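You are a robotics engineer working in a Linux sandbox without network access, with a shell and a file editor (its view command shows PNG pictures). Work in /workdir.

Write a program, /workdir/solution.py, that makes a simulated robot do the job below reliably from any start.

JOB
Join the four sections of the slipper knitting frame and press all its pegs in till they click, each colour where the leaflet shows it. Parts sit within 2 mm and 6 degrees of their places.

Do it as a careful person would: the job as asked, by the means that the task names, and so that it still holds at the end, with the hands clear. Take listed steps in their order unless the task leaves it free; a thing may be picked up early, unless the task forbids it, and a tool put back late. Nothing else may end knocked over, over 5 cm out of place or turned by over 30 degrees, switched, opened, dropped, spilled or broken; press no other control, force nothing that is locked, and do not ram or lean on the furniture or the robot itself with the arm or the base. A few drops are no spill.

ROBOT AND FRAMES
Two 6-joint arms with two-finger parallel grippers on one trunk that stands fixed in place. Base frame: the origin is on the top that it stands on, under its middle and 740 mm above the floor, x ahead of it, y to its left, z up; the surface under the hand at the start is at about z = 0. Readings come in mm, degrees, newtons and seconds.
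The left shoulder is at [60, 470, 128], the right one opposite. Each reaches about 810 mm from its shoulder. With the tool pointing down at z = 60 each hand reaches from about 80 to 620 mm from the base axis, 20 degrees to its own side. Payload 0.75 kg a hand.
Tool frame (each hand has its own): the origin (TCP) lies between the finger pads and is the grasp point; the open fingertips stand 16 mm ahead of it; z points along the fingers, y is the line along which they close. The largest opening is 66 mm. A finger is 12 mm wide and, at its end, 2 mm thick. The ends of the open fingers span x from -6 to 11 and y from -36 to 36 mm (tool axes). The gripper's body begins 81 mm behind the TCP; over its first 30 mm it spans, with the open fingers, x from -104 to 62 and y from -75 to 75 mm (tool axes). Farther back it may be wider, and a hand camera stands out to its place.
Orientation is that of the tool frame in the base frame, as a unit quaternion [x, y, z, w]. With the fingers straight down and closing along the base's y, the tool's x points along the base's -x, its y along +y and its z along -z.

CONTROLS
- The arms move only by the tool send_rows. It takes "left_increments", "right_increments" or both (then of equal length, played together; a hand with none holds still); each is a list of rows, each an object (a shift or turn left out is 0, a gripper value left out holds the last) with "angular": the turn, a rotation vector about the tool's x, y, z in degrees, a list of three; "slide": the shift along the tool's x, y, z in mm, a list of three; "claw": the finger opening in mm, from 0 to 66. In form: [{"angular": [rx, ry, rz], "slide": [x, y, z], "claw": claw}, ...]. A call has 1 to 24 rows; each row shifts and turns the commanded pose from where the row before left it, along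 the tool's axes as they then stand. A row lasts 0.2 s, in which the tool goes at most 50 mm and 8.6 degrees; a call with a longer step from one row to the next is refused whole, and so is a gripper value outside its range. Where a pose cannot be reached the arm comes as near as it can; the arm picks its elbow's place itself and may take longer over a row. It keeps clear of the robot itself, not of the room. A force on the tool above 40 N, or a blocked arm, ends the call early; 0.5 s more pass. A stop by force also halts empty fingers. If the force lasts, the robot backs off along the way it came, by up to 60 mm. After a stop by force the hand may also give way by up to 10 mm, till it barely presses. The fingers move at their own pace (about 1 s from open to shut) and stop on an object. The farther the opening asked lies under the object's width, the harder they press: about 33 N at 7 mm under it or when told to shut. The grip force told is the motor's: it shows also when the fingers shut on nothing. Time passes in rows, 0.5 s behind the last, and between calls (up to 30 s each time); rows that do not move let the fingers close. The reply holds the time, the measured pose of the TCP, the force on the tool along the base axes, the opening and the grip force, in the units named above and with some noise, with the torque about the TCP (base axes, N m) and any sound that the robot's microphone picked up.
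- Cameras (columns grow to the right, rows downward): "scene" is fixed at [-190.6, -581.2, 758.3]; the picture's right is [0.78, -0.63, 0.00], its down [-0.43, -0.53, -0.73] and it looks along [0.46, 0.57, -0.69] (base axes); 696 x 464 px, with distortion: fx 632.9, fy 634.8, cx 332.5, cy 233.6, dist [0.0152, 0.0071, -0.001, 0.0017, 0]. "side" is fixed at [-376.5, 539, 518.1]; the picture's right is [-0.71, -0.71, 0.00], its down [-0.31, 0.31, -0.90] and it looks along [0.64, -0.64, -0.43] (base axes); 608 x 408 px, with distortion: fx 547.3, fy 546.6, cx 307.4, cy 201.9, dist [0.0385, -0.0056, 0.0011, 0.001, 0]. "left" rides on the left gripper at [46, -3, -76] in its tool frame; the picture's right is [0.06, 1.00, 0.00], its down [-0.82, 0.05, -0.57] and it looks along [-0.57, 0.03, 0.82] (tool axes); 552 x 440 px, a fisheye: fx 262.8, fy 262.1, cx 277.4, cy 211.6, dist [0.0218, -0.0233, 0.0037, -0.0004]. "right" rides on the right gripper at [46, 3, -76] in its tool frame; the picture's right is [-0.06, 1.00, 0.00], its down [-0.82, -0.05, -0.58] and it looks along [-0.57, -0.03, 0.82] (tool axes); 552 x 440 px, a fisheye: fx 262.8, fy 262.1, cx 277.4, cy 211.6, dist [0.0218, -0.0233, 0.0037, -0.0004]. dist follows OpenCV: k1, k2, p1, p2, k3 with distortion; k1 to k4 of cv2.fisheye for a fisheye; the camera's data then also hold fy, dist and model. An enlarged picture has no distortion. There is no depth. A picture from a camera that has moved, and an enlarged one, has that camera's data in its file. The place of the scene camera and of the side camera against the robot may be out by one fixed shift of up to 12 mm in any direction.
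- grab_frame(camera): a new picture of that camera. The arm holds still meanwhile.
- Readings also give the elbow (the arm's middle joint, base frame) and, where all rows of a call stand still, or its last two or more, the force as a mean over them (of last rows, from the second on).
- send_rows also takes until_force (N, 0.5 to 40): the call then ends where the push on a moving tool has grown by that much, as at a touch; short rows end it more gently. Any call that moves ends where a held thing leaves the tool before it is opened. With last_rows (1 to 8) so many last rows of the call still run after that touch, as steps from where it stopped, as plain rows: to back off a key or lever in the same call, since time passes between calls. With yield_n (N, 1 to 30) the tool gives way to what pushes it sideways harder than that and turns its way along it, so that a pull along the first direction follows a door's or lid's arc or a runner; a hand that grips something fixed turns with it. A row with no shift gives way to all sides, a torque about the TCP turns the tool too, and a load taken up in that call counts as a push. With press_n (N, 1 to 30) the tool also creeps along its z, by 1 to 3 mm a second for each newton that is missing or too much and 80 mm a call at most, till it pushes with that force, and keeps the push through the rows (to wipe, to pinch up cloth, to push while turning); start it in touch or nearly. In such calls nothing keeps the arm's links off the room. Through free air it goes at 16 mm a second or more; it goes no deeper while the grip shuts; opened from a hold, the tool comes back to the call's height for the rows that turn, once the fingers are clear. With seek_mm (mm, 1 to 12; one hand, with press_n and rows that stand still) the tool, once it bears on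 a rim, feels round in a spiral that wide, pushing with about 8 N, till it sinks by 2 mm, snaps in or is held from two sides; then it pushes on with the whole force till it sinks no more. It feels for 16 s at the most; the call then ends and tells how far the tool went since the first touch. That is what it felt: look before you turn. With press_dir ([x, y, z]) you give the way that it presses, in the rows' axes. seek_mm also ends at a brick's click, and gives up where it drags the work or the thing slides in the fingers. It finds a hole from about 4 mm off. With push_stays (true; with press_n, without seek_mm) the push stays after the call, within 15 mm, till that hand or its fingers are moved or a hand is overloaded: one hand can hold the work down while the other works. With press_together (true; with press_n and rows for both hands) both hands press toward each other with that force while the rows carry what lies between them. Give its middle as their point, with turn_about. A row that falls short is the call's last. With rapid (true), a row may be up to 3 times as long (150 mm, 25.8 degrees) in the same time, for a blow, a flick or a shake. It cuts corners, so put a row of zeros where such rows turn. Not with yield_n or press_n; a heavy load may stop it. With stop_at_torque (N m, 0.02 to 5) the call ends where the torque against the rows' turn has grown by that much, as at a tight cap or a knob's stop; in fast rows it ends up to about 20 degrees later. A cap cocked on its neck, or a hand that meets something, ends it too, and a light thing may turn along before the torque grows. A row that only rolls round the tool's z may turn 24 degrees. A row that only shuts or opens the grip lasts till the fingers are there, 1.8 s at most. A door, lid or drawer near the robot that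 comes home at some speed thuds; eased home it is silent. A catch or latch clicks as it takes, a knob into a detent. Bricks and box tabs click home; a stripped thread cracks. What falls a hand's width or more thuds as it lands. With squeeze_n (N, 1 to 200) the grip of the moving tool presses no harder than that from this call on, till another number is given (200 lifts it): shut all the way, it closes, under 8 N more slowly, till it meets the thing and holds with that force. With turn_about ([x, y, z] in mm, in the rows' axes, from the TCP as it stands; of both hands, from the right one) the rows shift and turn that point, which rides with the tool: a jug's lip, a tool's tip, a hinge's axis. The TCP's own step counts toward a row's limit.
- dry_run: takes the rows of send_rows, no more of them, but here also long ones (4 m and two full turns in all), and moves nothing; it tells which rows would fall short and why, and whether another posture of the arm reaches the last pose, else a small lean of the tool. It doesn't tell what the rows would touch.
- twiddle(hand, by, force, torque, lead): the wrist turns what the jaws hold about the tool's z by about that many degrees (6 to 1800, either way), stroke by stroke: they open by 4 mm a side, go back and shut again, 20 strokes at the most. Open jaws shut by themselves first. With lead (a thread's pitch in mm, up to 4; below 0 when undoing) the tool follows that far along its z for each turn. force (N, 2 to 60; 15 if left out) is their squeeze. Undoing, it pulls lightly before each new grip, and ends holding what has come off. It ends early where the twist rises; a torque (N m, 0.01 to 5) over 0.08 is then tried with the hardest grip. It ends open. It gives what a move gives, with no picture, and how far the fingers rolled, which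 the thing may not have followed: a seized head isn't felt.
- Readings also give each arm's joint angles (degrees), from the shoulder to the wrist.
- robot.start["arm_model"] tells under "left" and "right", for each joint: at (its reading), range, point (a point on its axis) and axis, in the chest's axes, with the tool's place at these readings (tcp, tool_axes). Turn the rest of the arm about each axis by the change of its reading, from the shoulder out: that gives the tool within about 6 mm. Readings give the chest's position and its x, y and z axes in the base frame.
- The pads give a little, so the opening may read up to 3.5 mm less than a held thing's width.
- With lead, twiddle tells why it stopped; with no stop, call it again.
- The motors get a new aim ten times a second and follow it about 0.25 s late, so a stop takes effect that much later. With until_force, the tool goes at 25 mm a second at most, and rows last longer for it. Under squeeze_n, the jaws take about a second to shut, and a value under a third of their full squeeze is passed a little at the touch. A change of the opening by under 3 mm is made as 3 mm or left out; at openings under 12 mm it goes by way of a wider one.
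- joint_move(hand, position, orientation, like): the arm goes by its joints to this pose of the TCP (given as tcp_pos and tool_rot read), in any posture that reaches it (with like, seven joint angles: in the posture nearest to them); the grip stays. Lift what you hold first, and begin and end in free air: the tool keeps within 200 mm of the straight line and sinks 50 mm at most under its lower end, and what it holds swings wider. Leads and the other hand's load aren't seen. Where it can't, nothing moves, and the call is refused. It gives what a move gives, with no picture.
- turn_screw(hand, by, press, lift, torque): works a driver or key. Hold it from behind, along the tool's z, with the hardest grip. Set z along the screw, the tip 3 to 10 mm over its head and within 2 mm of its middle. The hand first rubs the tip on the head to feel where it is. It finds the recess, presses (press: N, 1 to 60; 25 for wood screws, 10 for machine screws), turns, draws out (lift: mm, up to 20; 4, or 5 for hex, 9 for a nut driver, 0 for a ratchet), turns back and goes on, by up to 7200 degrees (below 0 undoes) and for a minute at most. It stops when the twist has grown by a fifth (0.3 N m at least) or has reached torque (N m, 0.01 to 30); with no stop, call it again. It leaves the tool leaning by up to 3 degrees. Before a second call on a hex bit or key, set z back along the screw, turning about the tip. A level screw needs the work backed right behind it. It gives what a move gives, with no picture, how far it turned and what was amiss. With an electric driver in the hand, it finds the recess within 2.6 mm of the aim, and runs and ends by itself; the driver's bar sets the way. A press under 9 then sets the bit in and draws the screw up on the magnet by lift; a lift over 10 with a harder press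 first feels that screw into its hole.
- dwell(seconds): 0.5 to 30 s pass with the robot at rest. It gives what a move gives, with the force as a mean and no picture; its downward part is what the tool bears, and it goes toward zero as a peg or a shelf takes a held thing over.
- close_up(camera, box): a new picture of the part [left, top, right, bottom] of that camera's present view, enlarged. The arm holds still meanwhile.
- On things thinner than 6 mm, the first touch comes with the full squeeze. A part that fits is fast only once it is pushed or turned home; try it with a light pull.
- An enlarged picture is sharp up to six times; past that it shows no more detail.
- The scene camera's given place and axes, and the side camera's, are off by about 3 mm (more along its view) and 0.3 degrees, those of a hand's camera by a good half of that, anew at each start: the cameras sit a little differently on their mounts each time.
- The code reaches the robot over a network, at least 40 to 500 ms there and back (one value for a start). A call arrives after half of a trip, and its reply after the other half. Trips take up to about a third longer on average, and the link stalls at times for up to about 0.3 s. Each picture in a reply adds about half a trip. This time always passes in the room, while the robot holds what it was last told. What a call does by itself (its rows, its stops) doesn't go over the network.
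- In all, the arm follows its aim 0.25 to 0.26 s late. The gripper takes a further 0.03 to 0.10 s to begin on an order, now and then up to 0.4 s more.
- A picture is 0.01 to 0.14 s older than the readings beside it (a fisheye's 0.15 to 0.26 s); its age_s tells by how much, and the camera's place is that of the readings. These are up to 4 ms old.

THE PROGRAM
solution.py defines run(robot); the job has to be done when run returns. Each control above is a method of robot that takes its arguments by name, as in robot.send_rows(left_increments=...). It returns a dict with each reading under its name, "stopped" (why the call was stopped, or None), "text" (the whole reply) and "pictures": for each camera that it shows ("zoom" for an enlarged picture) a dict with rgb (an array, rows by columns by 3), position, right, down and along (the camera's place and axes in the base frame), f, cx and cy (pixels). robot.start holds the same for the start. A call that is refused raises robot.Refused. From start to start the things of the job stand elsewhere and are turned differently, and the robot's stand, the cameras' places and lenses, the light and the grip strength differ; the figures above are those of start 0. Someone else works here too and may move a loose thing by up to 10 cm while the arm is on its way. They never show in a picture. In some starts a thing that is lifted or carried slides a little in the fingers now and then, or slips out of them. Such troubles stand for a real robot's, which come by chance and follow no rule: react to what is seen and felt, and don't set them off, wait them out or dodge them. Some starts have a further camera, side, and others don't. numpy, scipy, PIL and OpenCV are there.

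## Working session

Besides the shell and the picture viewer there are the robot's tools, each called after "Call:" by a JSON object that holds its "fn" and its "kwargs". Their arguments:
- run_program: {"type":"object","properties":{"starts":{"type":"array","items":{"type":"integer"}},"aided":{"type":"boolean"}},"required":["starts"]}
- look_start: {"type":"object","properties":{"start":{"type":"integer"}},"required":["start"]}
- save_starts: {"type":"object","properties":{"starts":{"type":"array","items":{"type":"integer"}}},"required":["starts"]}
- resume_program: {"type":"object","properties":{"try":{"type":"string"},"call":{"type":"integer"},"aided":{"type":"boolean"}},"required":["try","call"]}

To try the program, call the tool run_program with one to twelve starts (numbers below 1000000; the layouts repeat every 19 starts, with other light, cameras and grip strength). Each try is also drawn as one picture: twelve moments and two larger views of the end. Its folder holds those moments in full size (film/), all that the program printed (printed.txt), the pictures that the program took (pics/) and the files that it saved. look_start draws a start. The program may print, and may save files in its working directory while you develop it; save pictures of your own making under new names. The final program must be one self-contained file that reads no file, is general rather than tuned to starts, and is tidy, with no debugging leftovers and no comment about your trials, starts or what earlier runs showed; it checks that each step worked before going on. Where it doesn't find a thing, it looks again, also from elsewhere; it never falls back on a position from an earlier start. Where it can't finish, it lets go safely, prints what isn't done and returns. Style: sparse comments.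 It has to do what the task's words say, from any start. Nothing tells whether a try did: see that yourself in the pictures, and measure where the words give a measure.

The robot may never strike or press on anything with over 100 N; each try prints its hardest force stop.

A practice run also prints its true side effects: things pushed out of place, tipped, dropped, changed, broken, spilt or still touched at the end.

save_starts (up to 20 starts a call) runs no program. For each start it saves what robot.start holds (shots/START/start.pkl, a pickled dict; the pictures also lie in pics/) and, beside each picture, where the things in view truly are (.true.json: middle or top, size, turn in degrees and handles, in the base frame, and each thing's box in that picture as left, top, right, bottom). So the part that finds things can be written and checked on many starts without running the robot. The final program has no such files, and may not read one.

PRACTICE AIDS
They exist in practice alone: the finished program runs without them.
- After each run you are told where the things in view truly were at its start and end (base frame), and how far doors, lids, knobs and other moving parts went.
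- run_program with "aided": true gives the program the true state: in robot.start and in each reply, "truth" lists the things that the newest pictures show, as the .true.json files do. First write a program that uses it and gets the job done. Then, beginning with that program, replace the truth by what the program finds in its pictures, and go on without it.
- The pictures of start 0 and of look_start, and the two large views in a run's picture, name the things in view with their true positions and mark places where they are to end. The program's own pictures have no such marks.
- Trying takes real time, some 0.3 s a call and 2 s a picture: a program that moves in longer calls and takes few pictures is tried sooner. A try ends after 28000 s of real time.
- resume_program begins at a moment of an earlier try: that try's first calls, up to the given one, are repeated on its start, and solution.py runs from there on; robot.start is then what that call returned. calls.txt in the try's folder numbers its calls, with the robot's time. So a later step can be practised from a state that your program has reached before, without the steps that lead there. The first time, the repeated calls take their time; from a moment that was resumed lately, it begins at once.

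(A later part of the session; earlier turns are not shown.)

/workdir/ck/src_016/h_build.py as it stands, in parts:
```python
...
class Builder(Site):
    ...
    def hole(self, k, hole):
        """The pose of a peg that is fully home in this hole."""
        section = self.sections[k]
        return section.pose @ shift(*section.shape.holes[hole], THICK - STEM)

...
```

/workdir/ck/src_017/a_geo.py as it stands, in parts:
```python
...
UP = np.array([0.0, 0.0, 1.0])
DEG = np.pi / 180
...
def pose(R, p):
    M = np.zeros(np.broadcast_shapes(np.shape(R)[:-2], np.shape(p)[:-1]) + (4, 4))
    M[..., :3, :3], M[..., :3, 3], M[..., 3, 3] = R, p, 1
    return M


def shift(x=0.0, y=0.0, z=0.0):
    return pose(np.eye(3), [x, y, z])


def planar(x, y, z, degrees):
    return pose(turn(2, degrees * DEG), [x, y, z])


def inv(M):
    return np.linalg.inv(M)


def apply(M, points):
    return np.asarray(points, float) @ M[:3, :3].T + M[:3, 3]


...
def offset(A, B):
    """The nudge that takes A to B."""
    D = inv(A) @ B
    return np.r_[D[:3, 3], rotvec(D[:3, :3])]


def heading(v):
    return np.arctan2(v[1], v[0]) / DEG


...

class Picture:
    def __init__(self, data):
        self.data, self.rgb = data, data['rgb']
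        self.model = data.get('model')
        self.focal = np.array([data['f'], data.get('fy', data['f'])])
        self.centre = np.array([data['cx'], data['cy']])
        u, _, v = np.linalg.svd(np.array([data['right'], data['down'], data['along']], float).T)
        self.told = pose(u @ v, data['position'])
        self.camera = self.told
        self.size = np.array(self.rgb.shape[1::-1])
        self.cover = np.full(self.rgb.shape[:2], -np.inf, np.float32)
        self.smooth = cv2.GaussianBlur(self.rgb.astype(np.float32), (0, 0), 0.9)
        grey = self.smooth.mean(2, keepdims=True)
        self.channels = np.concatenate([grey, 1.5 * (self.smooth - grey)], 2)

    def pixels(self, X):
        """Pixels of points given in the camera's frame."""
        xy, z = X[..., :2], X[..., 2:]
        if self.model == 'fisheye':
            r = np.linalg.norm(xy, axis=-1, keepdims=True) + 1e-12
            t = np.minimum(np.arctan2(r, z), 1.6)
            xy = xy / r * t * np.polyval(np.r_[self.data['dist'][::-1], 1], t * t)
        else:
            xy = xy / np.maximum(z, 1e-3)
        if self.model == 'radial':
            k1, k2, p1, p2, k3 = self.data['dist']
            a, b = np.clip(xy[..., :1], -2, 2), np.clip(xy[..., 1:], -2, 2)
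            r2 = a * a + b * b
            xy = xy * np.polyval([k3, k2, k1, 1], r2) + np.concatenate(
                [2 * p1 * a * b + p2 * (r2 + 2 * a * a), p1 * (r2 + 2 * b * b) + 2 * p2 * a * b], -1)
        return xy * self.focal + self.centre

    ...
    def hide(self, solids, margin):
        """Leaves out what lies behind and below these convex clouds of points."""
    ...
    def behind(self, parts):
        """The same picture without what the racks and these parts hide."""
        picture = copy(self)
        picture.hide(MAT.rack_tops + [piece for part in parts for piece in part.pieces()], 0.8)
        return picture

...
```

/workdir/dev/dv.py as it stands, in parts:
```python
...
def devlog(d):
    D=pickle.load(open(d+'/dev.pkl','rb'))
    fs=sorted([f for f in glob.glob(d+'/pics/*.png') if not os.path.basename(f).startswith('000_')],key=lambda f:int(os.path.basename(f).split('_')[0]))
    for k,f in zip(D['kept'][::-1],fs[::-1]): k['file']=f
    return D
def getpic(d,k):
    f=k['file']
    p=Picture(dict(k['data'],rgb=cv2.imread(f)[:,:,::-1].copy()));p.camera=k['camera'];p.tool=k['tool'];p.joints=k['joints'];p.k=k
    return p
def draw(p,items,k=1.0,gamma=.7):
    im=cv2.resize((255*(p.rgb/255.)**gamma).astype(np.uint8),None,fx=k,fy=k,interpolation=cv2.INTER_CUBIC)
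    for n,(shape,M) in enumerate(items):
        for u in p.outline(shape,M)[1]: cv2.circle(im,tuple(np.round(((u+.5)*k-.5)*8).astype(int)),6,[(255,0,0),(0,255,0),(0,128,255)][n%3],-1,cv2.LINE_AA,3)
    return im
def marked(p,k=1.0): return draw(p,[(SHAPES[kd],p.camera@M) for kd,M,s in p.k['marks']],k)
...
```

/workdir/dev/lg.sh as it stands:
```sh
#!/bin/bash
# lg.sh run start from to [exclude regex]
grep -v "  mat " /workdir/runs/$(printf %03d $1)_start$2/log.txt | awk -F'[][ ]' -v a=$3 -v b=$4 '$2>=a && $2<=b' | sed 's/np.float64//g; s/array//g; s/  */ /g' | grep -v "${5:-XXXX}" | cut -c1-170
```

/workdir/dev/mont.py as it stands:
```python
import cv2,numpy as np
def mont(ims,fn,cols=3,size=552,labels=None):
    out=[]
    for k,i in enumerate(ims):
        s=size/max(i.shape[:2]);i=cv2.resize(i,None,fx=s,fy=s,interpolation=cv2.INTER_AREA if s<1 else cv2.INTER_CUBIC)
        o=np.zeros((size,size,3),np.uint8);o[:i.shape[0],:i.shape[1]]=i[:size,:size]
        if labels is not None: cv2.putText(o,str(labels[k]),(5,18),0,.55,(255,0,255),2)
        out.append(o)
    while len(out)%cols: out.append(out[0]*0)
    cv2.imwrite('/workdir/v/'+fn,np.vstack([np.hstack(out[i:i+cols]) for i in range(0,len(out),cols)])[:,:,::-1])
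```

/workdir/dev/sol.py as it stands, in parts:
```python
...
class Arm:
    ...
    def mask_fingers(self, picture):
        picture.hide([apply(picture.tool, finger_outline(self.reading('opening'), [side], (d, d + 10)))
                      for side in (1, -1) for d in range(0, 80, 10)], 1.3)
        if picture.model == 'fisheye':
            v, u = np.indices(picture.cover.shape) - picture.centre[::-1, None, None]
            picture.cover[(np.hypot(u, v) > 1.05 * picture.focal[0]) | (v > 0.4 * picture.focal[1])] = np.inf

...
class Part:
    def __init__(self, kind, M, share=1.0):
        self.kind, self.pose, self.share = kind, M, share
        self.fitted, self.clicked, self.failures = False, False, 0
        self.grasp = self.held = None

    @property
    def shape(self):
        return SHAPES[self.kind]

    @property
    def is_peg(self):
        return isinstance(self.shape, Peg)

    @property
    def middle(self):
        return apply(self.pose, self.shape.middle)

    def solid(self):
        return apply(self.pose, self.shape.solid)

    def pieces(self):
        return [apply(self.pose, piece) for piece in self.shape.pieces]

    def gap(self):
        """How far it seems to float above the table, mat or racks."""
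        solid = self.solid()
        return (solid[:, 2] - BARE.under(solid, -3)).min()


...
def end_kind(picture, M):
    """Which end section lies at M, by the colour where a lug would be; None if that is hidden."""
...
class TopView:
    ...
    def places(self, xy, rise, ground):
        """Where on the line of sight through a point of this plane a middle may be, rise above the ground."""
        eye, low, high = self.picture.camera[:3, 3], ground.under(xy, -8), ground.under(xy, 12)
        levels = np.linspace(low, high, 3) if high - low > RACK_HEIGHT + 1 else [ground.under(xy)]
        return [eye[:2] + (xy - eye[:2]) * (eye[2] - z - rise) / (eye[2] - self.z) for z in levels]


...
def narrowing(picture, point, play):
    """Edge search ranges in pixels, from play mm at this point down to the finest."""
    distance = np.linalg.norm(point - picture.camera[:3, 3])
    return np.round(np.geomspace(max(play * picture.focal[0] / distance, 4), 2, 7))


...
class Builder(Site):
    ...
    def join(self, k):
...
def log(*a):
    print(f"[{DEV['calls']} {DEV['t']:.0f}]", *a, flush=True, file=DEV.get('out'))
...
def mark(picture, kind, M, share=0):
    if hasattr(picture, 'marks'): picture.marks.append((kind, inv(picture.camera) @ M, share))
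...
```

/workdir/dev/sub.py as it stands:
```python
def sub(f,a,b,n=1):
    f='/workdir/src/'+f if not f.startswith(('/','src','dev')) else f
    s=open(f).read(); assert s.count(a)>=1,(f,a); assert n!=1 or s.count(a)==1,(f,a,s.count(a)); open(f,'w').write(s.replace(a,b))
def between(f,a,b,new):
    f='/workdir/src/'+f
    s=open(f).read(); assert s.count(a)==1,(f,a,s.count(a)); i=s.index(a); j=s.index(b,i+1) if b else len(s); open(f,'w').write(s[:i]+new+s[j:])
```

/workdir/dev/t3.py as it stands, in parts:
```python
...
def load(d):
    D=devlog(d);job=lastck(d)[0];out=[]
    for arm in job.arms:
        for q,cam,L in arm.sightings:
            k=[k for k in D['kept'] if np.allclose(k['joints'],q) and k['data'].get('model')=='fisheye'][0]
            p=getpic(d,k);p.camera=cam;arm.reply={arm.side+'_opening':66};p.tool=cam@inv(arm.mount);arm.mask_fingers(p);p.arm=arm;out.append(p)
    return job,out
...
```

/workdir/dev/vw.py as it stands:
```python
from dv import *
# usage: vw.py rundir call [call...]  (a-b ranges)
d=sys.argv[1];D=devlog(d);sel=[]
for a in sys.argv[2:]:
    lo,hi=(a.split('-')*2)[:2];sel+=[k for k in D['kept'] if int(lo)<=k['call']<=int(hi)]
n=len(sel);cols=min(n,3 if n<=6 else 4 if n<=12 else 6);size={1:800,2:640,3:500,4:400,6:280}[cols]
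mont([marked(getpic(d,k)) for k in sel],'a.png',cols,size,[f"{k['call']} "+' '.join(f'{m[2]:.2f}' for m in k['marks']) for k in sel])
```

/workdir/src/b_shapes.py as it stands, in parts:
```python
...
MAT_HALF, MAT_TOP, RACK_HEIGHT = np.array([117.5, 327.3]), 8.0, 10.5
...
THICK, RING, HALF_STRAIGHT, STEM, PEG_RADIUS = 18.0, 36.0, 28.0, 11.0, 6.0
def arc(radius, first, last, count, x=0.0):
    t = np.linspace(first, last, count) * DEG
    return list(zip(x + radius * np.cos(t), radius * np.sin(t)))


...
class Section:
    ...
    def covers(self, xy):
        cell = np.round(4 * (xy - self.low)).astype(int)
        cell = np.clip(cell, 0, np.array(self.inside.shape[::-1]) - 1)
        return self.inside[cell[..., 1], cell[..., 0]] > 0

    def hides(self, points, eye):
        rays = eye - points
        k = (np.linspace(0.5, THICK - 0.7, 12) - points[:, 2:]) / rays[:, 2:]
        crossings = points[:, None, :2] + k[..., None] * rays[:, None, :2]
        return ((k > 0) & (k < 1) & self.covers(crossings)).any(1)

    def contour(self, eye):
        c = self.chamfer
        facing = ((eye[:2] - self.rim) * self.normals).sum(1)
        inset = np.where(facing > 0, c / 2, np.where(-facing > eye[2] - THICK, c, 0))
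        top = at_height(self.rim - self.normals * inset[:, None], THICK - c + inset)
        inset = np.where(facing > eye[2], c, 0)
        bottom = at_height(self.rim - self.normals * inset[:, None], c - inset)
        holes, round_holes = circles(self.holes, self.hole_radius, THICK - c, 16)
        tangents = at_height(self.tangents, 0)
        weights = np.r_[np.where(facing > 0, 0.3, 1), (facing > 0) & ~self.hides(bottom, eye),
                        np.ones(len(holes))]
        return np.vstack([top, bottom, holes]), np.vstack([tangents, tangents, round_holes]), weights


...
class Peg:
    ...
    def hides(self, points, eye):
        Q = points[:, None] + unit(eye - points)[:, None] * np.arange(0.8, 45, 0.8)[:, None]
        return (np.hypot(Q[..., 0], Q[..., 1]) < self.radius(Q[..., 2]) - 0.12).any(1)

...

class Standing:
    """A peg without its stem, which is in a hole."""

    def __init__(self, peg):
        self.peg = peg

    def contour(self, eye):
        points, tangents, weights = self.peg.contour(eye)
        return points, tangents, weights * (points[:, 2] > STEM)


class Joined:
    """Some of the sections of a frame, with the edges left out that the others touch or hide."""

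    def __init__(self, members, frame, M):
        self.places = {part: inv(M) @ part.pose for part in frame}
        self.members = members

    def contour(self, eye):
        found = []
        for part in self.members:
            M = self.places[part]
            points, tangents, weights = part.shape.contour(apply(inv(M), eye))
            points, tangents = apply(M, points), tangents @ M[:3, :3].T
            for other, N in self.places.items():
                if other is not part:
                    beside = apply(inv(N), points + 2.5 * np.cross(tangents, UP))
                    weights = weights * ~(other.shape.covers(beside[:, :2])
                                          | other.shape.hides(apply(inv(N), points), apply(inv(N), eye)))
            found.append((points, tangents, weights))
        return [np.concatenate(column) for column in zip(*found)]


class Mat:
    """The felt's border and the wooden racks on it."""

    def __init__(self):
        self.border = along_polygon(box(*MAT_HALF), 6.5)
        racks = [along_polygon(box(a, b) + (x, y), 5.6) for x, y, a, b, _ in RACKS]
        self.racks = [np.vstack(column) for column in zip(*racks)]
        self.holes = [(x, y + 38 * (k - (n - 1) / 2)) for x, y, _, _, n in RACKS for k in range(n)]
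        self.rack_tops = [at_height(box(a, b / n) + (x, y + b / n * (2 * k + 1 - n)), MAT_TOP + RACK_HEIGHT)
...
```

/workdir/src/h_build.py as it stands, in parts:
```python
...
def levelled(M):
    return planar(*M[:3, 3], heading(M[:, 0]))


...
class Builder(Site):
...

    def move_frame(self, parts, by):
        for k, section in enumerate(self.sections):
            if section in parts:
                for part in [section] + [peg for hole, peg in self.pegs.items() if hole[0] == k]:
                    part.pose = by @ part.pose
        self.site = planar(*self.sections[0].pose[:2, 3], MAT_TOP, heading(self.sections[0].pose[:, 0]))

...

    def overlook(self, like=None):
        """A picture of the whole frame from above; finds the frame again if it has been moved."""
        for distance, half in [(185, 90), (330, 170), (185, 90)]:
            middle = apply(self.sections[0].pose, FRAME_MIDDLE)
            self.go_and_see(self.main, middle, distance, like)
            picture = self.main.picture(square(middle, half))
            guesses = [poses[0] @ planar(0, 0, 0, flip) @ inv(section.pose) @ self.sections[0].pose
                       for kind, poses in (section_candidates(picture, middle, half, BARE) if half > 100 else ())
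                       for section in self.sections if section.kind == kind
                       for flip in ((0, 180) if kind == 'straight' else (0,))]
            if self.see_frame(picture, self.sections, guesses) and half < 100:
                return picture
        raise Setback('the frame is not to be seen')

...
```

View /workdir/v/a.png

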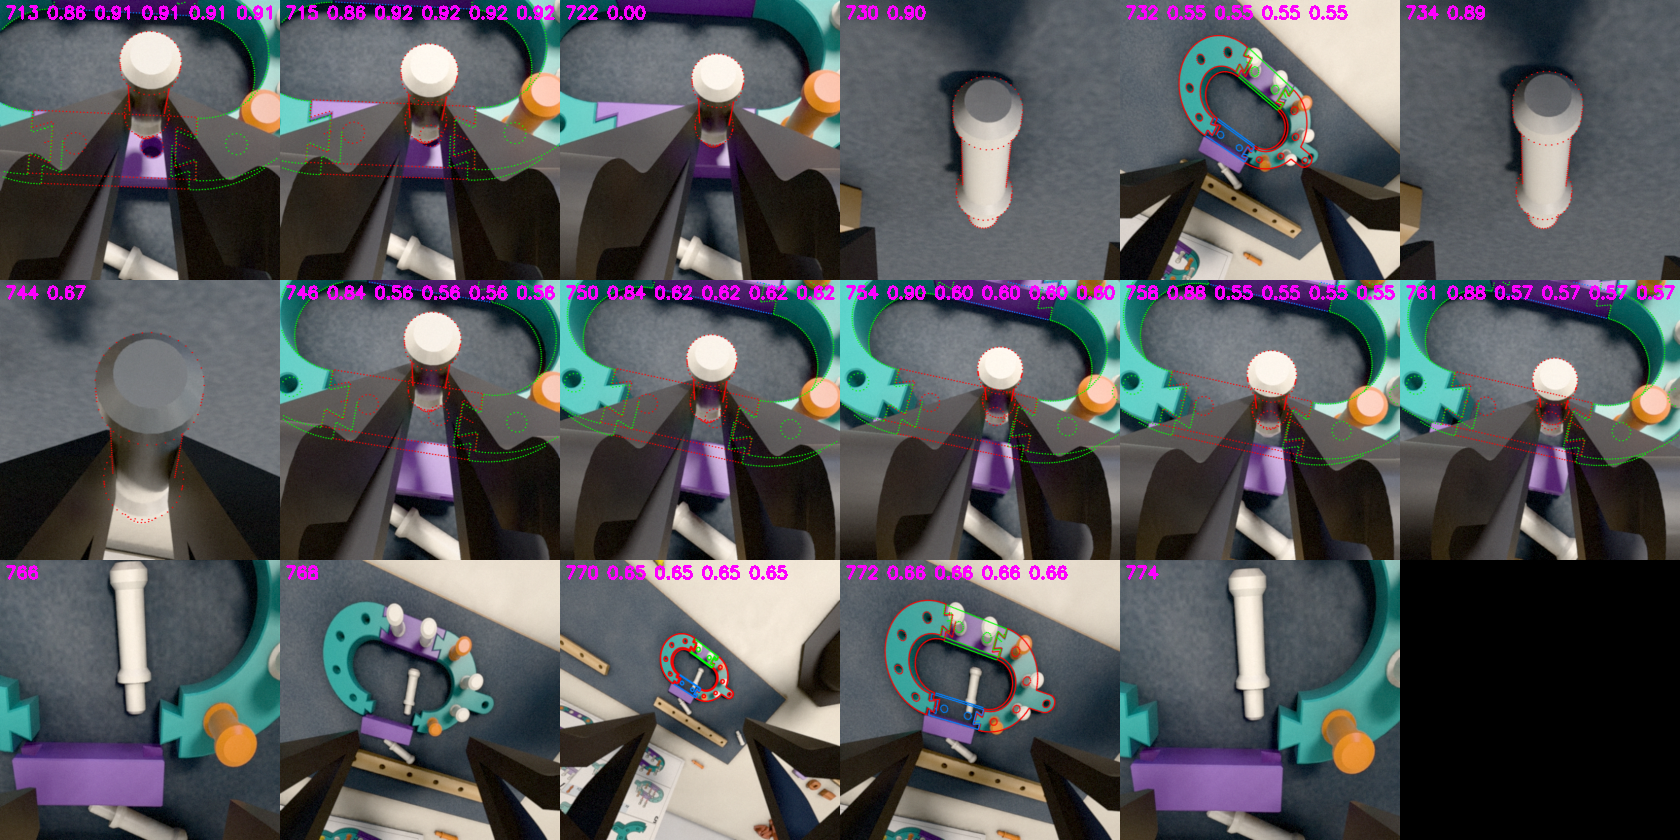

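```bash
cd /workdir/dev && bash lg.sh 18 5 850 950 "miss\|^.\{8,12\} \(straight\|plain\)" | cut -c1-130 | head -70;  python vw.py ../runs/018_start5 866-882 930-945 
```

```text
[854 1713] in hand yellow 0.98 [-0.33 0.01 0.54 0.72 -0.8 0.25]
[854 1713] frame 0.64 [-0.44 1.61 0.16 -0.03 -0.02 2.73]
[854 1713] lugged 0.62 [0. 0. 0. 0. 0.01 0.03]
[854 1713] entered? 0 [ 4.37 0.76 -4.21] [-3.14 -1.74 -2.04] [ 1.3 1.1 -0.2]
[859 1722] frame 0.67 [ 0.32 -0.24 -0.03 -0.08 -0.36 -0.62]
[859 1722] lugged 0.67 [ 0. 0. 0. -0. -0.01 0. ]
[859 1722] peg (0, 4) 0.37 [-0.22 0.15 8.89 -2.17 -4.02 0. ]
[861 1725] frame 0.48 [-0.51 -0.28 -0.17 -0.07 0.02 0.35]
[863 1729] frame 0.66 [ -57.82 -3.98 -1.07 0.54 -0.01 -176.86]
[863 1729] lugged 0.62 [-0.54 -0.1 -0. -0. 0. 0.06]
[865 1735] frame 0.81 [ 0.05 -0.03 -0.06 -0.02 -0.48 0.13]
[865 1735] lugged 0.75 [-0.02 -0.06 0.01 0. 0. -0.54]
[865 1735] peg (0, 4) 0.27 [ 0.02 -0.07 7.22 2.31 -3.58 0.01]
[868 1746] frame 0.87 [ 0.04 -0.83 0.58 -0.52 0.01 0.08]
[868 1746] lugged 0.81 [-0.05 0.09 0.01 -0.01 -0.01 0.12]
[868 1746] peg (0, 4) 0.25 [ 0.06 -0.07 9.09 2.02 3.36 -0. ]
[868 1746] seek yellow [-28.97 127.64 40.85]
[882 1778] SETBACK the peg does not stand in its hole
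[884 1783] frame 0.82 [ 0.29 1.27 -0.1 0.51 -0.14 0.2 ]
[884 1783] lugged 0.74 [-0.13 -0.05 0.01 0. 0. 0.29]
[884 1783] STEP fit_peg ((0, 4),)
[900 1825] take yellow [ 16.15 349.86 4.56] left cost 1.3 26.2 0
[902 1831] refit yellow [((0.88), (-1.3), ([-1.25, 0.7 , 0.43]))]
[905 1837] at grasp [-0.5 -0.04 -0.41] [-0.3 1.1 1.3]
[907 1841] opening 9.1 32.6
[908 1841] in hand yellow 0.81 [ 0.52 -0.45 0.89 -0.05 -2.08 -0.54]
[910 1846] in hand yellow 0.98 [-0.11 -0. 0.14 0.09 0.89 0.05]
[912 1851] down [-0.28 0.09 0.09] [-0.3 -0.4 0. ]
[916 1856] refit yellow [((1.0), (0.6), ([0.61, 0.22, 0.67]))]
[916 1856] take yellow [ 96.32 300.32 14.67] left cost 0.0 26.2 0
[918 1860] refit yellow [((0.88), (0.3), ([-0.63, -0.01, -0.3 ]))]
[921 1866] at grasp [ 0.04 -0.07 0.72] [-0.9 -1.3 0.3]
[923 1870] opening 7.8 32.7
[924 1870] in hand yellow 0.92 [ 4.46 -0.39 -4.72 0.03 -26.04 -0.19]
[924 1870] spin 170 -1.6
[926 1876] in hand yellow 1.0 [-0.14 0.05 0.15 -0.1 -0.03 -0.03]
[926 1876] frame 0.85 [-0.81 0.53 0.91 0.02 0.25 -1.09]
[926 1876] lugged 0.85 [-0. 0. 0. 0. 0.01 -0.01]
[928 1878] in hand yellow 1.0 [-0.05 0.02 0.14 0.03 -0.06 0.01]
[928 1878] frame 0.81 [-0.16 0.13 0.03 -0.04 0.05 0.13]
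[928 1878] lugged 0.81 [-0. 0. -0. -0. 0.01 0.04]
[934 1888] in hand yellow 0.98 [-0.08 -0.04 0.23 0.08 -0.08 0.03]
[934 1888] frame 0.83 [ 0.36 -0.31 -0.25 -0.07 -0.04 -0.38]
[934 1888] lugged 0.83 [-0. 0. 0. -0. 0.01 -0.01]
[934 1888] entered? 0 [-0.36 1.62 -6.76] [ 1.04 -1.45 0.68] [ 0. 0. -1.4]
[939 1896] frame 0.64 [ 0.2 0.75 -0.02 0.09 -0.43 -0.8 ]
[939 1896] lugged 0.63 [ 0.01 0. -0. -0. -0.01 -0.06]
[939 1896] peg (0, 4) 0.24 [ 0.01 -0.28 7.69 -2.09 3.44 0. ]
[941 1899] frame 0.84 [-0.02 -0.16 -0.68 0.1 -0.18 2.27]
[941 1899] lugged 0.81 [-0.01 0.01 0.01 -0. -0. -0.21]
[941 1899] peg (0, 4) 0.41 [ 0.08 0.07 7.8 -0.66 -8.55 -0.05]
[943 1905] frame 0.86 [-0.44 0.74 0.38 0.02 0.35 0. ]
[943 1905] lugged 0.76 [-0.04 -0.07 0.01 0.01 -0.01 0.04]
[943 1905] peg (0, 4) 0.43 [ 0.05 -0.19 7.11 0.04 8.17 -0. ]
[943 1905] seek yellow [-26.05 128.43 41.26]
[945 1910] SETBACK the peg does not stand in its hole
[947 1915] frame 0.83 [-0.33 -1.58 0.17 -0.09 -0.08 -0.19]
[947 1915] lugged 0.75 [-0.01 -0. 0.01 -0. -0. -0.08]
[947 1915] STEP fit_peg ((0, 4),)
[947 1915] take yellow [ -5.52 124.66 13.9 ] left cost 8.6 21.2 2
[950 1926] refit yellow [((0.99), (0.4), ([ 0.38, -1.35, 0.63]))]
```

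View /workdir/v/a.png

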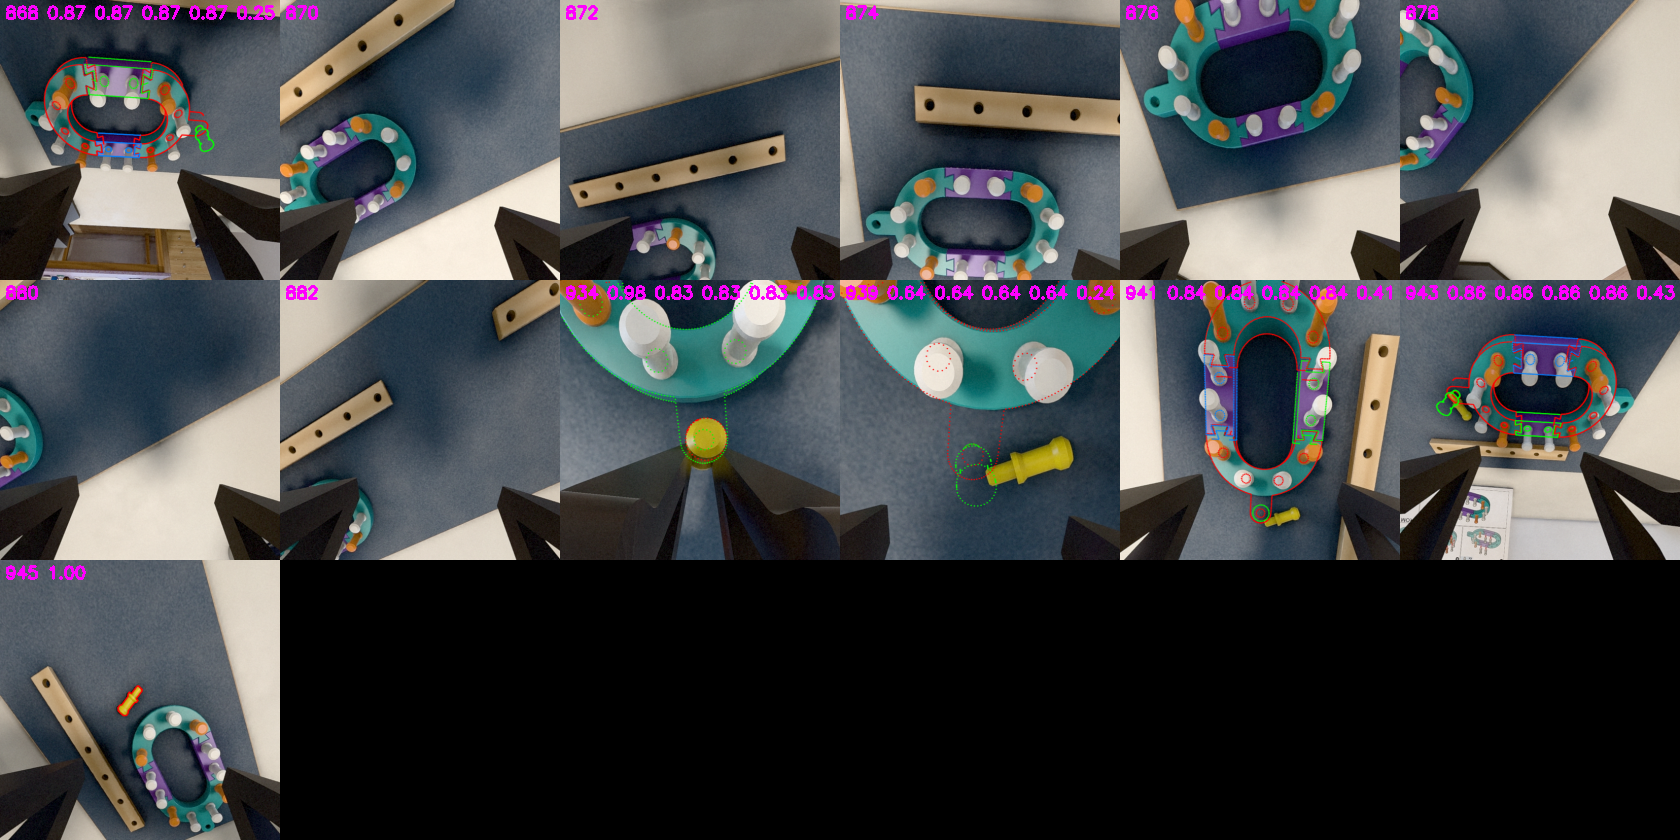

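```bash
cd /workdir/dev && bash lg.sh 18 5 835 854 "miss" | cut -c1-130 ; bash lg.sh 18 3 858 884 "miss\|straight\|plain" | cut -c1-130; cat > t20.py <<'EOF'
from dv import *
ims=[];labs=[]
for a in sys.argv[1:]:
    run,st,rng=a.split(':');d=f'../runs/{int(run):03d}_start{st}';D=devlog(d);lo,hi=(rng.split('-')*2)[:2]
    for k in D['kept']:
        if int(lo)<=k['call']<=int(hi): ims.append(marked(getpic(d,k)));labs.append(f"{st}:{k['call']} "+' '.join(f'{m[2]:.2f}' for m in k['marks'][:3]))
n=len(ims);cols=min(n,3 if n<=6 else 4 if n<=12 else 6);mont(ims,'a.png',cols,{1:800,2:640,3:500,4:400,6:280}[cols],labs)
EOF
python t20.py 18:5:840-861 18:3:864-878
```

```text
[835 1675] push [-0.68 0.8 -6.53] [ 1.1 -0.6 11.1] snap
[836 1677] == checkpoint 
[836 1677] STEP fit_peg ((0, 4),)
[836 1677] take yellow [-37.58 9.69 14.39] left cost 0.8 26.2 0
[838 1682] refit yellow [((0.9), (0.4), ([0.39, 1.59, 0.07]))]
[841 1688] at grasp [ 0.71 -0.13 0.48] [-0.1 1.7 -0.7]
[843 1692] opening 7.8 33.7
[844 1692] in hand yellow 0.9 [ 7.27 -0.49 -5.84 -0.16 -24.98 -0.02]
[844 1692] spin 180 -1.5
[847 1702] in hand yellow 0.9 [-0.41 0.1 1.41 -0.12 0.18 -0.04]
[847 1702] frame 0.75 [-1.54 1.63 0.53 0.18 -0.18 -3.59]
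[847 1702] lugged 0.75 [-0. -0. 0. 0. 0.01 0. ]
[849 1704] in hand yellow 0.98 [-0.25 0.03 0.66 0.59 -0.88 0.21]
[849 1704] frame 0.7 [ 0. 0.1 -0.27 0.04 -0.03 -0.4 ]
[849 1704] lugged 0.7 [-0. 0. 0. 0. 0.01 0. ]
[854 1713] in hand yellow 0.98 [-0.33 0.01 0.54 0.72 -0.8 0.25]
[854 1713] frame 0.64 [-0.44 1.61 0.16 -0.03 -0.02 2.73]
[854 1713] lugged 0.62 [0. 0. 0. 0. 0.01 0.03]
[854 1713] entered? 0 [ 4.37 0.76 -4.21] [-3.14 -1.74 -2.04] [ 1.3 1.1 -0.2]
[858 1750] in hand yellow 0.81 [ 4.11 -0.34 -3.76 -0.11 -5.37 -0.01]
[858 1750] spin 170 -1.4
[860 1757] in hand yellow 0.88 [-0.19 -0.02 0.2 0.11 -0.05 0.09]
[860 1757] frame 0.75 [ 0.15 2.1 -0.2 0.08 -0.21 -1.56]
[860 1757] lugged 0.73 [-0.02 -0. -0. 0. 0.01 -0.08]
[862 1760] in hand yellow 0.88 [-0.03 0.03 0.01 -0.79 0.03 -0.65]
[862 1760] frame 0.8 [-0.06 0.06 0.19 0.02 0.06 0.12]
[862 1760] lugged 0.8 [-0. 0. 0. 0. 0.01 0.18]
[868 1770] in hand yellow 0.88 [-0.08 -0.02 -0.01 -0.26 0.27 -0.21]
[868 1770] frame 0.81 [-0.11 0.14 -0.18 -0.07 -0.02 0.73]
[868 1770] lugged 0.81 [-0. 0. 0. -0. 0.01 -0.08]
[868 1770] entered? 0 [-0.68 -0.13 -2.63] [-0.52 -0.55 -1.65] [-2.3 1.3 5.2]
[870 1772] in hand yellow 0.88 [-0.02 0. -0.05 0.04 0.13 0.04]
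[870 1772] frame 0.84 [-0.19 -0.08 0.08 -0.02 -0.05 3.76]
[870 1772] lugged 0.83 [-0. 0. 0. -0. 0.01 0.02]
[870 1772] entered? 8 [ 3.52 0.06 -2.86] [-0.44 -0.36 -5.61] [ 0.3 2.3 13.5]
[872 1775] in hand yellow 0.88 [ 0.03 -0. -0.09 0.04 0.03 0.04]
[872 1775] frame 0.79 [ 0.05 0. 0.08 -0.02 -0.02 -0.04]
[872 1775] lugged 0.81 [-0.01 -0.01 0. -0. 0.01 0. ]
[872 1775] entered? 5 [ 3.54 0.05 -3.07] [-0.45 -0.3 -5.55] [ 1.4 1.3 17.9]
[877 1784] frame 0.92 [ 0.78 -1.17 0.34 -0.11 -0.52 0.22]
[877 1784] lugged 0.95 [ 0. -0. 0. -0.01 -0.01 -0. ]
[877 1784] peg (0, 4) 0.13 [-0.01 0.04 8.09 6.54 -6.13 0.02]
[879 1788] frame 0.72 [-0.39 0.47 0.13 0.27 0.1 -2.93]
[879 1788] lugged 0.81 [-0.03 -0.1 -0.01 0. 0. -0.6 ]
[879 1788] peg (0, 4) 0.38 [ 0.05 -0.06 8.16 -4.8 -5.66 0.05]
[882 1800] frame 0.88 [-0.63 0.24 0.33 0.28 0.06 0.11]
[882 1800] lugged 0.78 [ 0.03 0. -0. 0. -0. 0.32]
[882 1800] peg (0, 4) 0.39 [ 0.13 -0.14 0.27 0.31 0.53 -0. ]
[882 1800] seek yellow [-45.26 257.15 41.86]
[884 1803] SETBACK the peg does not stand in its hole
```

View /workdir/v/a.png

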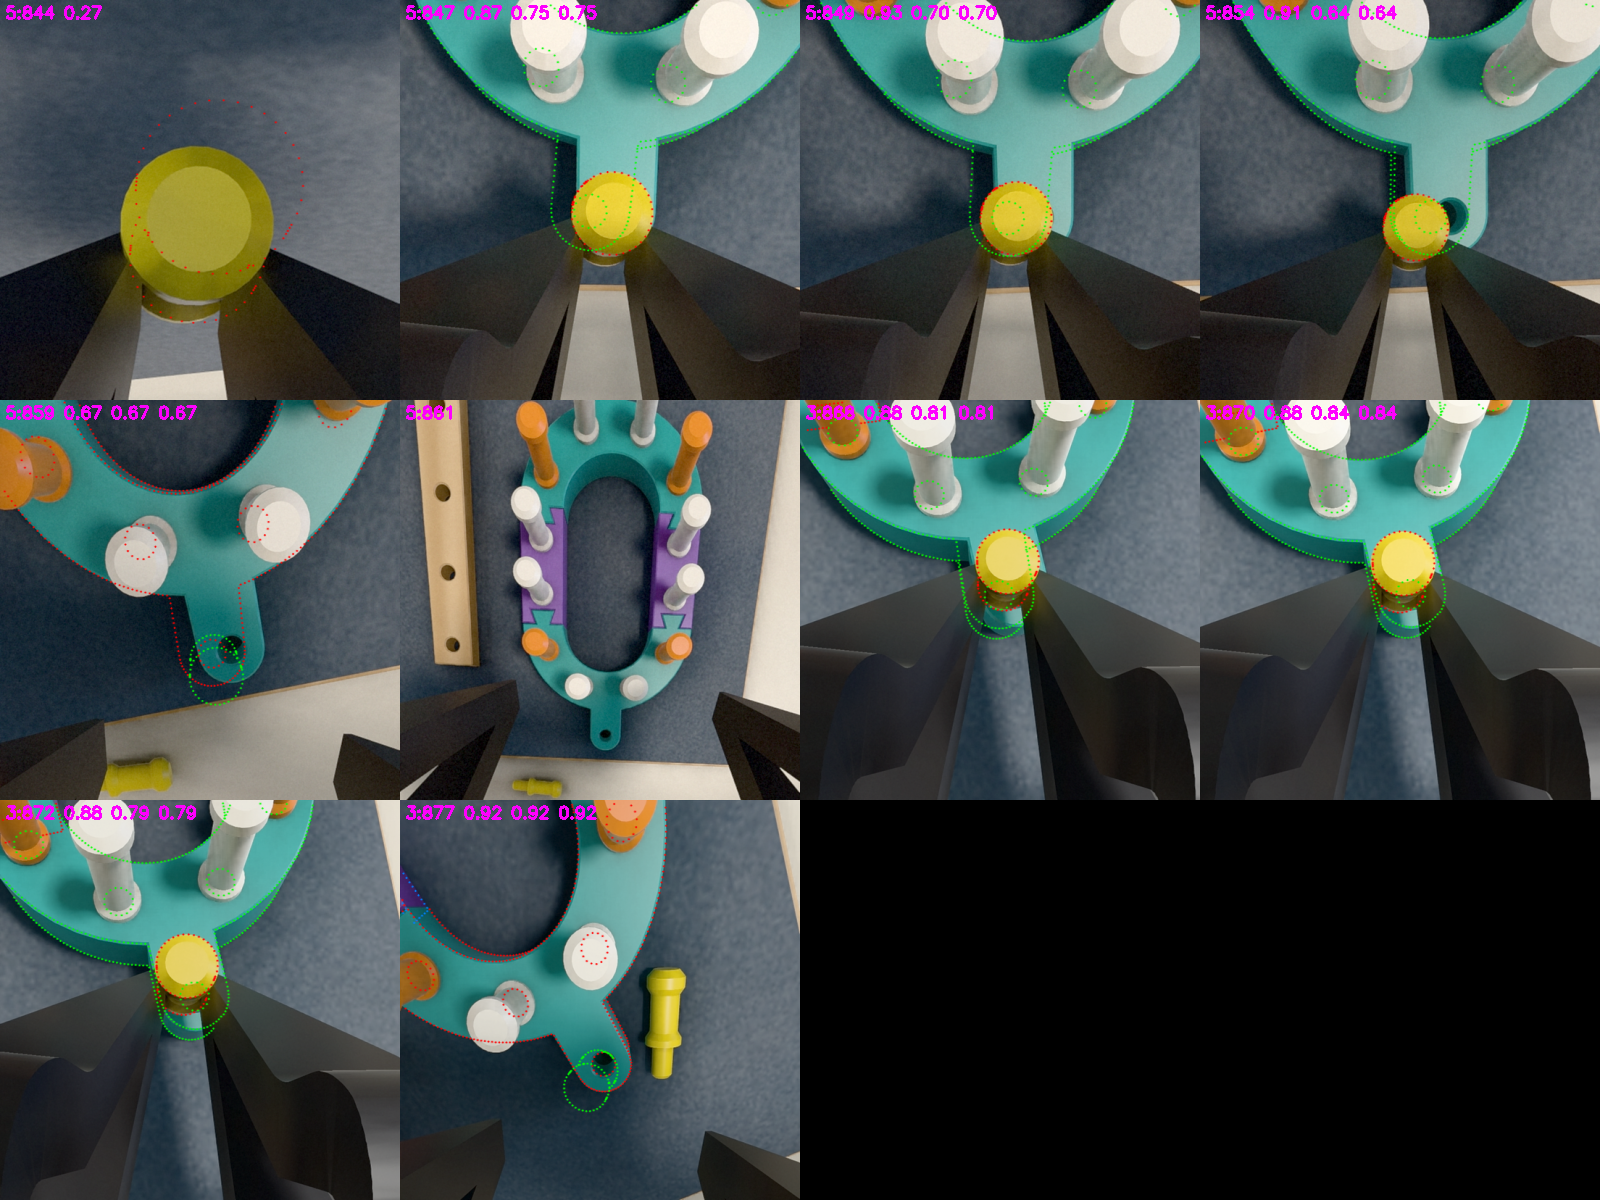

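```bash
cd /workdir && grep -h -A3 "take yellow" runs/01[78]_start*/log.txt >/dev/null; for f in runs/01[78]_start*/log.txt; do awk '/opening/{o=$0; getline; if ($0 ~ /in hand/) print FILENAME, $0}' $f; done | sed 's/  */ /g; s/runs.//; s/.log.txt//' | awk '{gsub(/[\[\]]/," "); s=$8^2+$9^2+$10^2; if (s>9 || $6=="yellow") print}' | cut -c1-120
cat > /tmp/p3.py <<'EOF'
from sub import *
# memory
between('a_geo.py','        self.smooth = cv2.GaussianBlur','    def pixels(self','''
    @property
    def smooth(self):
        return filtered(self)[0]

    @property
    def channels(self):
        return filtered(self)[1]

''')
sub('a_geo.py','class Picture:','''@lru_cache(2)
def filtered(picture):
    """A picture without its grain: as it is, and split into brightness and colour."""
    smooth = cv2.GaussianBlur(picture.rgb.astype(np.float32), (0, 0), 0.9)
    grey = smooth.mean(2, keepdims=True)
    return smooth, np.concatenate([grey, 1.5 * (smooth - grey)], 2)


class Picture:''')
between('b_shapes.py','class Standing:','class Mat:','''class Standing:
    """A peg in a hole, from its collar up to some height."""

    def __init__(self, peg, top=np.inf):
        self.peg, self.top = peg, top

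    def contour(self, eye):
        points, tangents, weights = self.peg.contour(eye)
        keep = (points[:, 2] > STEM) & (points[:, 2] < self.top)
        return points[keep], tangents[keep], weights[keep]


class Joined:
    """Some of the parts of a frame, with the edges left out that the others touch or hide."""

    def __init__(self, members, frame, M):
        self.places = {part: inv(M) @ part.pose for part in frame}
        self.members = members

    def contour(self, eye):
        found = []
        for part in self.members:
            M, shape = self.places[part], Standing(part.shape, 24) if part.is_peg else part.shape
            points, tangents, weights = shape.contour(apply(inv(M), eye))
            found.append((apply(M, points), tangents @ M[:3, :3].T, weights, np.full(len(points), part)))
        points, tangents, weights, owners = (np.concatenate(column) for column in zip(*found))
        beside = points + 2.5 * np.cross(tangents, UP)
        for other, M in self.places.items():
            local, view = apply(inv(M), points), apply(inv(M), eye)
            if other.is_peg:
                hidden = other.shape.screens(local, view)
            else:
                hidden = other.shape.hides(local, view) | (other.shape.covers(apply(inv(M), beside)[:, :2])
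                                                           & (local[:, 2] < THICK + 1))
            weights = weights * (~hidden | (owners == other))
        return points, tangents, weights


''')
sub('b_shapes.py','''    def contour(self, eye):
        away,''','''    def screens(self, points, eye):
        """Whether the lines of sight to these points pass close by the peg."""
        run = (eye - points)[:, :2] * (self.length - points[:, 2:]) / (eye[2] - points[:, 2:])
        k = np.clip(-(points[:, :2] * run).sum(1) / ((run ** 2).sum(1) + 1e-9), 0, 1)
        return np.linalg.norm(points[:, :2] + k[:, None] * run, axis=1) < PEG_RADIUS + 0.8

    def contour(self, eye):
        away,''')
between('h_build.py','    def move_frame(','    def overlook(','''    def with_pegs(self, sections, only_home=False):
        return sections + [peg for hole, peg in self.pegs.items()
                           if self.sections[hole[0]] in sections and peg.clicked >= only_home]

    def move_frame(self, sections, by):
        for part in self.with_pegs(sections):
            part.pose = by @ part.pose
        self.site = planar(*self.sections[0].pose[:2, 3], MAT_TOP, heading(self.sections[0].pose[:, 0]))

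    def see_frame(self, picture, each=(), guesses=()):
        """Fits the frame as a whole, then some sections on their own; says whether it was found."""
        picture = picture.behind([self.load] if self.load else [])
        M, frame = self.sections[0].pose, self.with_pegs(self.sections)
        whole = Joined(self.with_pegs(self.sections, True), frame, M)

        def fit(guess, play):
            found, share, _ = picture.fit(whole, levelled(guess), (5, 5, 2, 0.005, 0.005, 0.05),
                                          narrowing(picture, M[:3, 3], play))
            return share - 0.15 * (end_kind(picture, found) == 'plain'), share, found

        fits = [fit(M, 1.5)] + [fit(guess, 3.5) for guess in [M, *guesses]]
        for guess in ([M @ planar(0, 0, 0, degrees) for degrees in (-4, 4)]
                      + [shift(x, y) @ M for r in (4, 9) for x, y in arc(r, 0, 300, 6)]):
            if max(fit[0] for fit in fits) < 0.78:
                fits.append(fit(guess, 3.5))
        _, share, found = max(fits, key=lambda fit: fit[0])
        log('  frame', round(share, 2), offset(M, found) / [1, 1, 1, DEG, DEG, DEG], len(fits))
        if share < 0.5:
            return False
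        self.move_frame(self.sections, found @ inv(M))
        for section in each:
            M, section.share, _ = picture.fit(
                Joined(self.with_pegs([section], True), frame, section.pose), section.pose,
                (0.5, 0.5, 0.05, 0.001, 0.001, 0.015), narrowing(picture, M[:3, 3], 1.5))
            log('    ', section.kind, round(section.share, 2), offset(section.pose, M) / [1, 1, 1, DEG, DEG, DEG])
            if section.share > 0.6:
                self.move_frame([section], M @ inv(section.pose))
        for section in self.sections:
            mark(picture, section.kind, section.pose, share)
        return True

''')
EOF
PYTHONPATH=dev python /tmp/p3.py && ./build.sh; cd dev; cat > t21.py <<'EOF'
from dv import *
import time,sol
# see_frame again on recorded pictures, from perturbed starts
sol.log=lambda *a:None
def state(d,call):
    f=[f for f in sorted(glob.glob(d+'/ck_*.pkl')) if int(f[-8:-4])<=call][-1]
    return pickle.load(open(f,'rb'))[0]
rng=np.random.default_rng(0);ims=[];labs=[]
for a in sys.argv[1:]:
    run,st,r=a.split(':');d=f'../runs/{int(run):03d}_start{st}';D=devlog(d);lo,hi=(r.split('-')*2)[:2]
    for k in D['kept']:
        secs=[m for m in k['marks'] if m[0] in('lugged','plain','straight')]
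        if not(int(lo)<=k['call']<=int(hi)) or len(secs)<4: continue
        p=getpic(d,k);res=[];t=time.time()
        for n in range(6):
            job=state(d,k['call']);arm=job.main;arm.reply=dict(arm.reply,**{arm.side+'_opening':k['opening']})
            if n==0: arm.mask_fingers(p)
            M0=job.sections[0].pose.copy()
            job.load=Part(k['marks'][0][0],p.camera@k['marks'][0][1]) if k['opening']<15 else None
            if n: job.move_frame(job.sections,M0@planar(*rng.normal(0,1.5,2),0,rng.normal(0,1.5))@inv(M0))
            ok=job.see_frame(p,[job.sections[0]])
            res.append(np.r_[apply(job.sections[0].pose,[62,0,18]),heading(job.sections[0].pose[:,0]),job.sections[0].share])
        res=np.array(res);old=p.camera@secs[0][1]
        print(st,k['call'],'old',apply(old,[62,0,18]),'new',np.median(res,0),'ptp',np.ptp(res,axis=0),round((time.time()-t)/6,2))
        fr=job.with_pegs(job.sections);ims.append(draw(p.behind([job.load] if job.load else []),[(Joined(fr,fr,np.eye(4)@job.sections[0].pose),job.sections[0].pose)]));labs.append(f'{st}:{k["call"]}')
ims=ims[:12];n=len(ims);cols=min(n,3 if n<=6 else 4);mont(ims,'a.png',cols,{1:800,2:640,3:500,4:400}[cols],labs)
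EOF
python t21.py 18:5:847-859 18:3:860-877
```

```text
017_start1  1024 1800  in hand yellow 0.77   0.14 -0.43 -1.12 -0.34 -1.84 -0.02 
017_start1  1045 1838  in hand yellow 0.84  -0.23 -0.3 0.37 0.66 0.17 -0.02 
017_start8  142 328  in hand lugged 0.23   1.24 3.2 0.25 -2.1 -0.2 -2.06 
018_start12  894 1821  in hand yellow 0.95  -1.2 -0.2 -0.5 -0.3 -0.25 0.87 
018_start12  914 1857  in hand yellow 0.92   4.32 0.08 -3.04 0.59 -6.75 -0.25 
018_start14  888 1884  in hand yellow 0.96   0.48 -0.68 -0.34 -0.17 0.73 -0.25 
018_start14  906 1922  in hand yellow 0.83   4.76 -0.65 -5.04 -0.02 -5.35 -1.05 
018_start15  825 1793  in hand yellow 0.91  -1.03 0.49 0.05 3.29 -0.13 3.96 
018_start3  197 447  in hand straight 0.87  -1.71 -1.09 2.65 0.63 -0.07 0.03 
018_start3  783 1598  in hand orange 0.95  -2.53 -0.84 -1.72 -0.75 -2.51 -0.37 
018_start3  838 1709  in hand yellow 0.97   0.75 -0.3 -0.22 -0.62 -0.3 -0.09 
018_start3  858 1750  in hand yellow 0.81   4.11 -0.34 -3.76 -0.11 -5.37 -0.01 
018_start3  895 1825  in hand yellow 0.93  -0.36 -0.08 -0.99 0.35 -0.13 0.18 
018_start3  985 2045  in hand yellow 0.93   0.66 -0.18 -0.32 -0.05 0.07 0.23 
018_start3  1001 2076  in hand yellow 0.9  -0.82 -0.14 0.24 0.21 -0.07 0.21 
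018_start4  1123 2169  in hand yellow 0.81  -0.87 -0.05 0.07 1.97 0.97 2.94 
018_start5  844 1692  in hand yellow 0.9   7.27 -0.49 -5.84 -0.16 -24.98 -0.02 
018_start5  908 1841  in hand yellow 0.81   0.52 -0.45 0.89 -0.05 -2.08 -0.54 
018_start5  924 1870  in hand yellow 0.92   4.46 -0.39 -4.72 0.03 -26.04 -0.19 
018_start5  955 1934  in hand yellow 1.0   0.12 -0.43 -0.65 0.23 0.26 -0.93 
018_start5  976 1974  in hand yellow 0.96   1.53 -0.65 -0.27 0.02 -3.23 0.6  
018_start5  1009 2042  in hand yellow 0.96  -0.36 -0.58 -0.34 -0.02 0.12 -0.89 
018_start5  1027 2074  in hand yellow 0.9  -0.35 -0.82 0.14 -0.78 0.34 -0.53 
018_start5  1088 2192  in hand yellow 0.98   0.02 -0.96 -0.38 0.01 -0.52 -6.87 
018_start5  1107 2230  in hand yellow 0.83   2.58 -1.02 -2. 2.2 1.42 2.59 
018_start5  1143 2306  in hand yellow 0.95   1.52 -0.39 -0.42 -0.49 -3. -0.97 
018_start5  1172 2362  in hand yellow 0.95   1.29 -0.47 -0.36 -0.3 -0.25 -0.7  
018_start5  1191 2402  in hand yellow 0.8   1.93 -0.96 -0.83 0.22 5.25 0.59 
5 847 old [-20.8  308.87  25.56] new [-26.71 309.13  25.61  90.15   0.79] ptp [0.17 0.19 0.85 0.18 0.09] 1.32
5 849 old [-20.46 308.83  25.32] new [-26.86 309.13  25.41  90.24   0.85] ptp [0.   0.   0.01 0.   0.01] 0.88
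5 854 old [-25.1  308.78  25.5 ] new [-27.57 308.86  25.49  89.94   0.85] ptp [6.09 4.03 0.92 2.47 0.36] 2.12
5 859 old [-24.21 308.95  25.87] new [-29.57 308.86  26.64  91.36   0.91] ptp [9.4  2.74 1.82 4.09 0.03] 1.1
3 860 old [-43.97 257.8   24.5 ] new [-49.16 257.68  24.54  93.49   0.83] ptp [0.   0.   0.   0.   0.01] 0.93
3 862 old [-44.34 257.77  24.61] new [-49.21 257.64  24.69  93.49   0.82] ptp [0.   0.   0.01 0.   0.01] 1.01
3 868 old [-45.21 257.66  24.43] new [-49.25 257.58  24.5   93.42   0.82] ptp [0.   0.   0.01 0.01 0.  ] 0.91
3 870 old [-49.22 257.34  24.56] new [-49.05 257.41  24.58  93.34   0.83] ptp [0.   0.   0.01 0.   0.  ] 0.98
3 872 old [-49.18 257.39  24.66] new [-48.97 257.46  24.7   93.27   0.84] ptp [0.01 0.   0.04 0.01 0.  ] 0.86
3 877 old [-48.32 258.05  25.57] new [-48.29 257.99  25.96  93.53   0.95] ptp [0. 0. 0. 0. 0.] 0.6
```

```bash
cd /workdir/dev; sed -i 's/^        res=np.array(res)/        if np.ptp(res,axis=0)[:2].max()>0.5: print(np.array(res))\n        res=np.array(res)/' t21.py; python t21.py 18:5:847-859 18:3:870-877
```

```text
5 847 old [-20.8  308.87  25.56] new [-26.71 309.13  25.61  90.15   0.79] ptp [0.17 0.19 0.85 0.18 0.09] 1.33
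5 849 old [-20.46 308.83  25.32] new [-26.86 309.13  25.41  90.24   0.85] ptp [0.   0.   0.01 0.   0.01] 0.85
[[-29.65 308.83  25.73  91.27   0.85]
 [-27.58 308.86  25.49  89.34   0.57]
 [-23.93 311.5   24.83  88.8    0.93]
 [-29.65 308.83  25.74  91.27   0.84]
 [-23.55 312.87  24.82  90.54   0.93]
 [-27.57 308.86  25.49  89.34   0.57]]
5 854 old [-25.1  308.78  25.5 ] new [-27.57 308.86  25.49  89.94   0.85] ptp [6.09 4.03 0.92 2.47 0.36] 2.08
[[-29.57 308.86  26.65  91.36   0.92]
 [-29.57 308.86  26.64  91.36   0.91]
 [-29.57 308.87  26.64  91.36   0.92]
 [-29.57 308.87  26.62  91.36   0.91]
 [-29.57 308.86  26.65  91.36   0.91]
 [-20.17 311.61  24.83  87.27   0.93]]
5 859 old [-24.21 308.95  25.87] new [-29.57 308.86  26.64  91.36   0.91] ptp [9.4  2.74 1.82 4.09 0.03] 1.12
3 870 old [-49.22 257.34  24.56] new [-49.05 257.41  24.58  93.34   0.83] ptp [0.01 0.   0.01 0.01 0.  ] 0.93
3 872 old [-49.18 257.39  24.66] new [-48.97 257.46  24.71  93.27   0.84] ptp [0.   0.   0.02 0.01 0.  ] 0.93
3 877 old [-48.32 258.05  25.57] new [-48.29 257.99  25.96  93.53   0.95] ptp [0.   0.   0.01 0.   0.  ] 0.59
```

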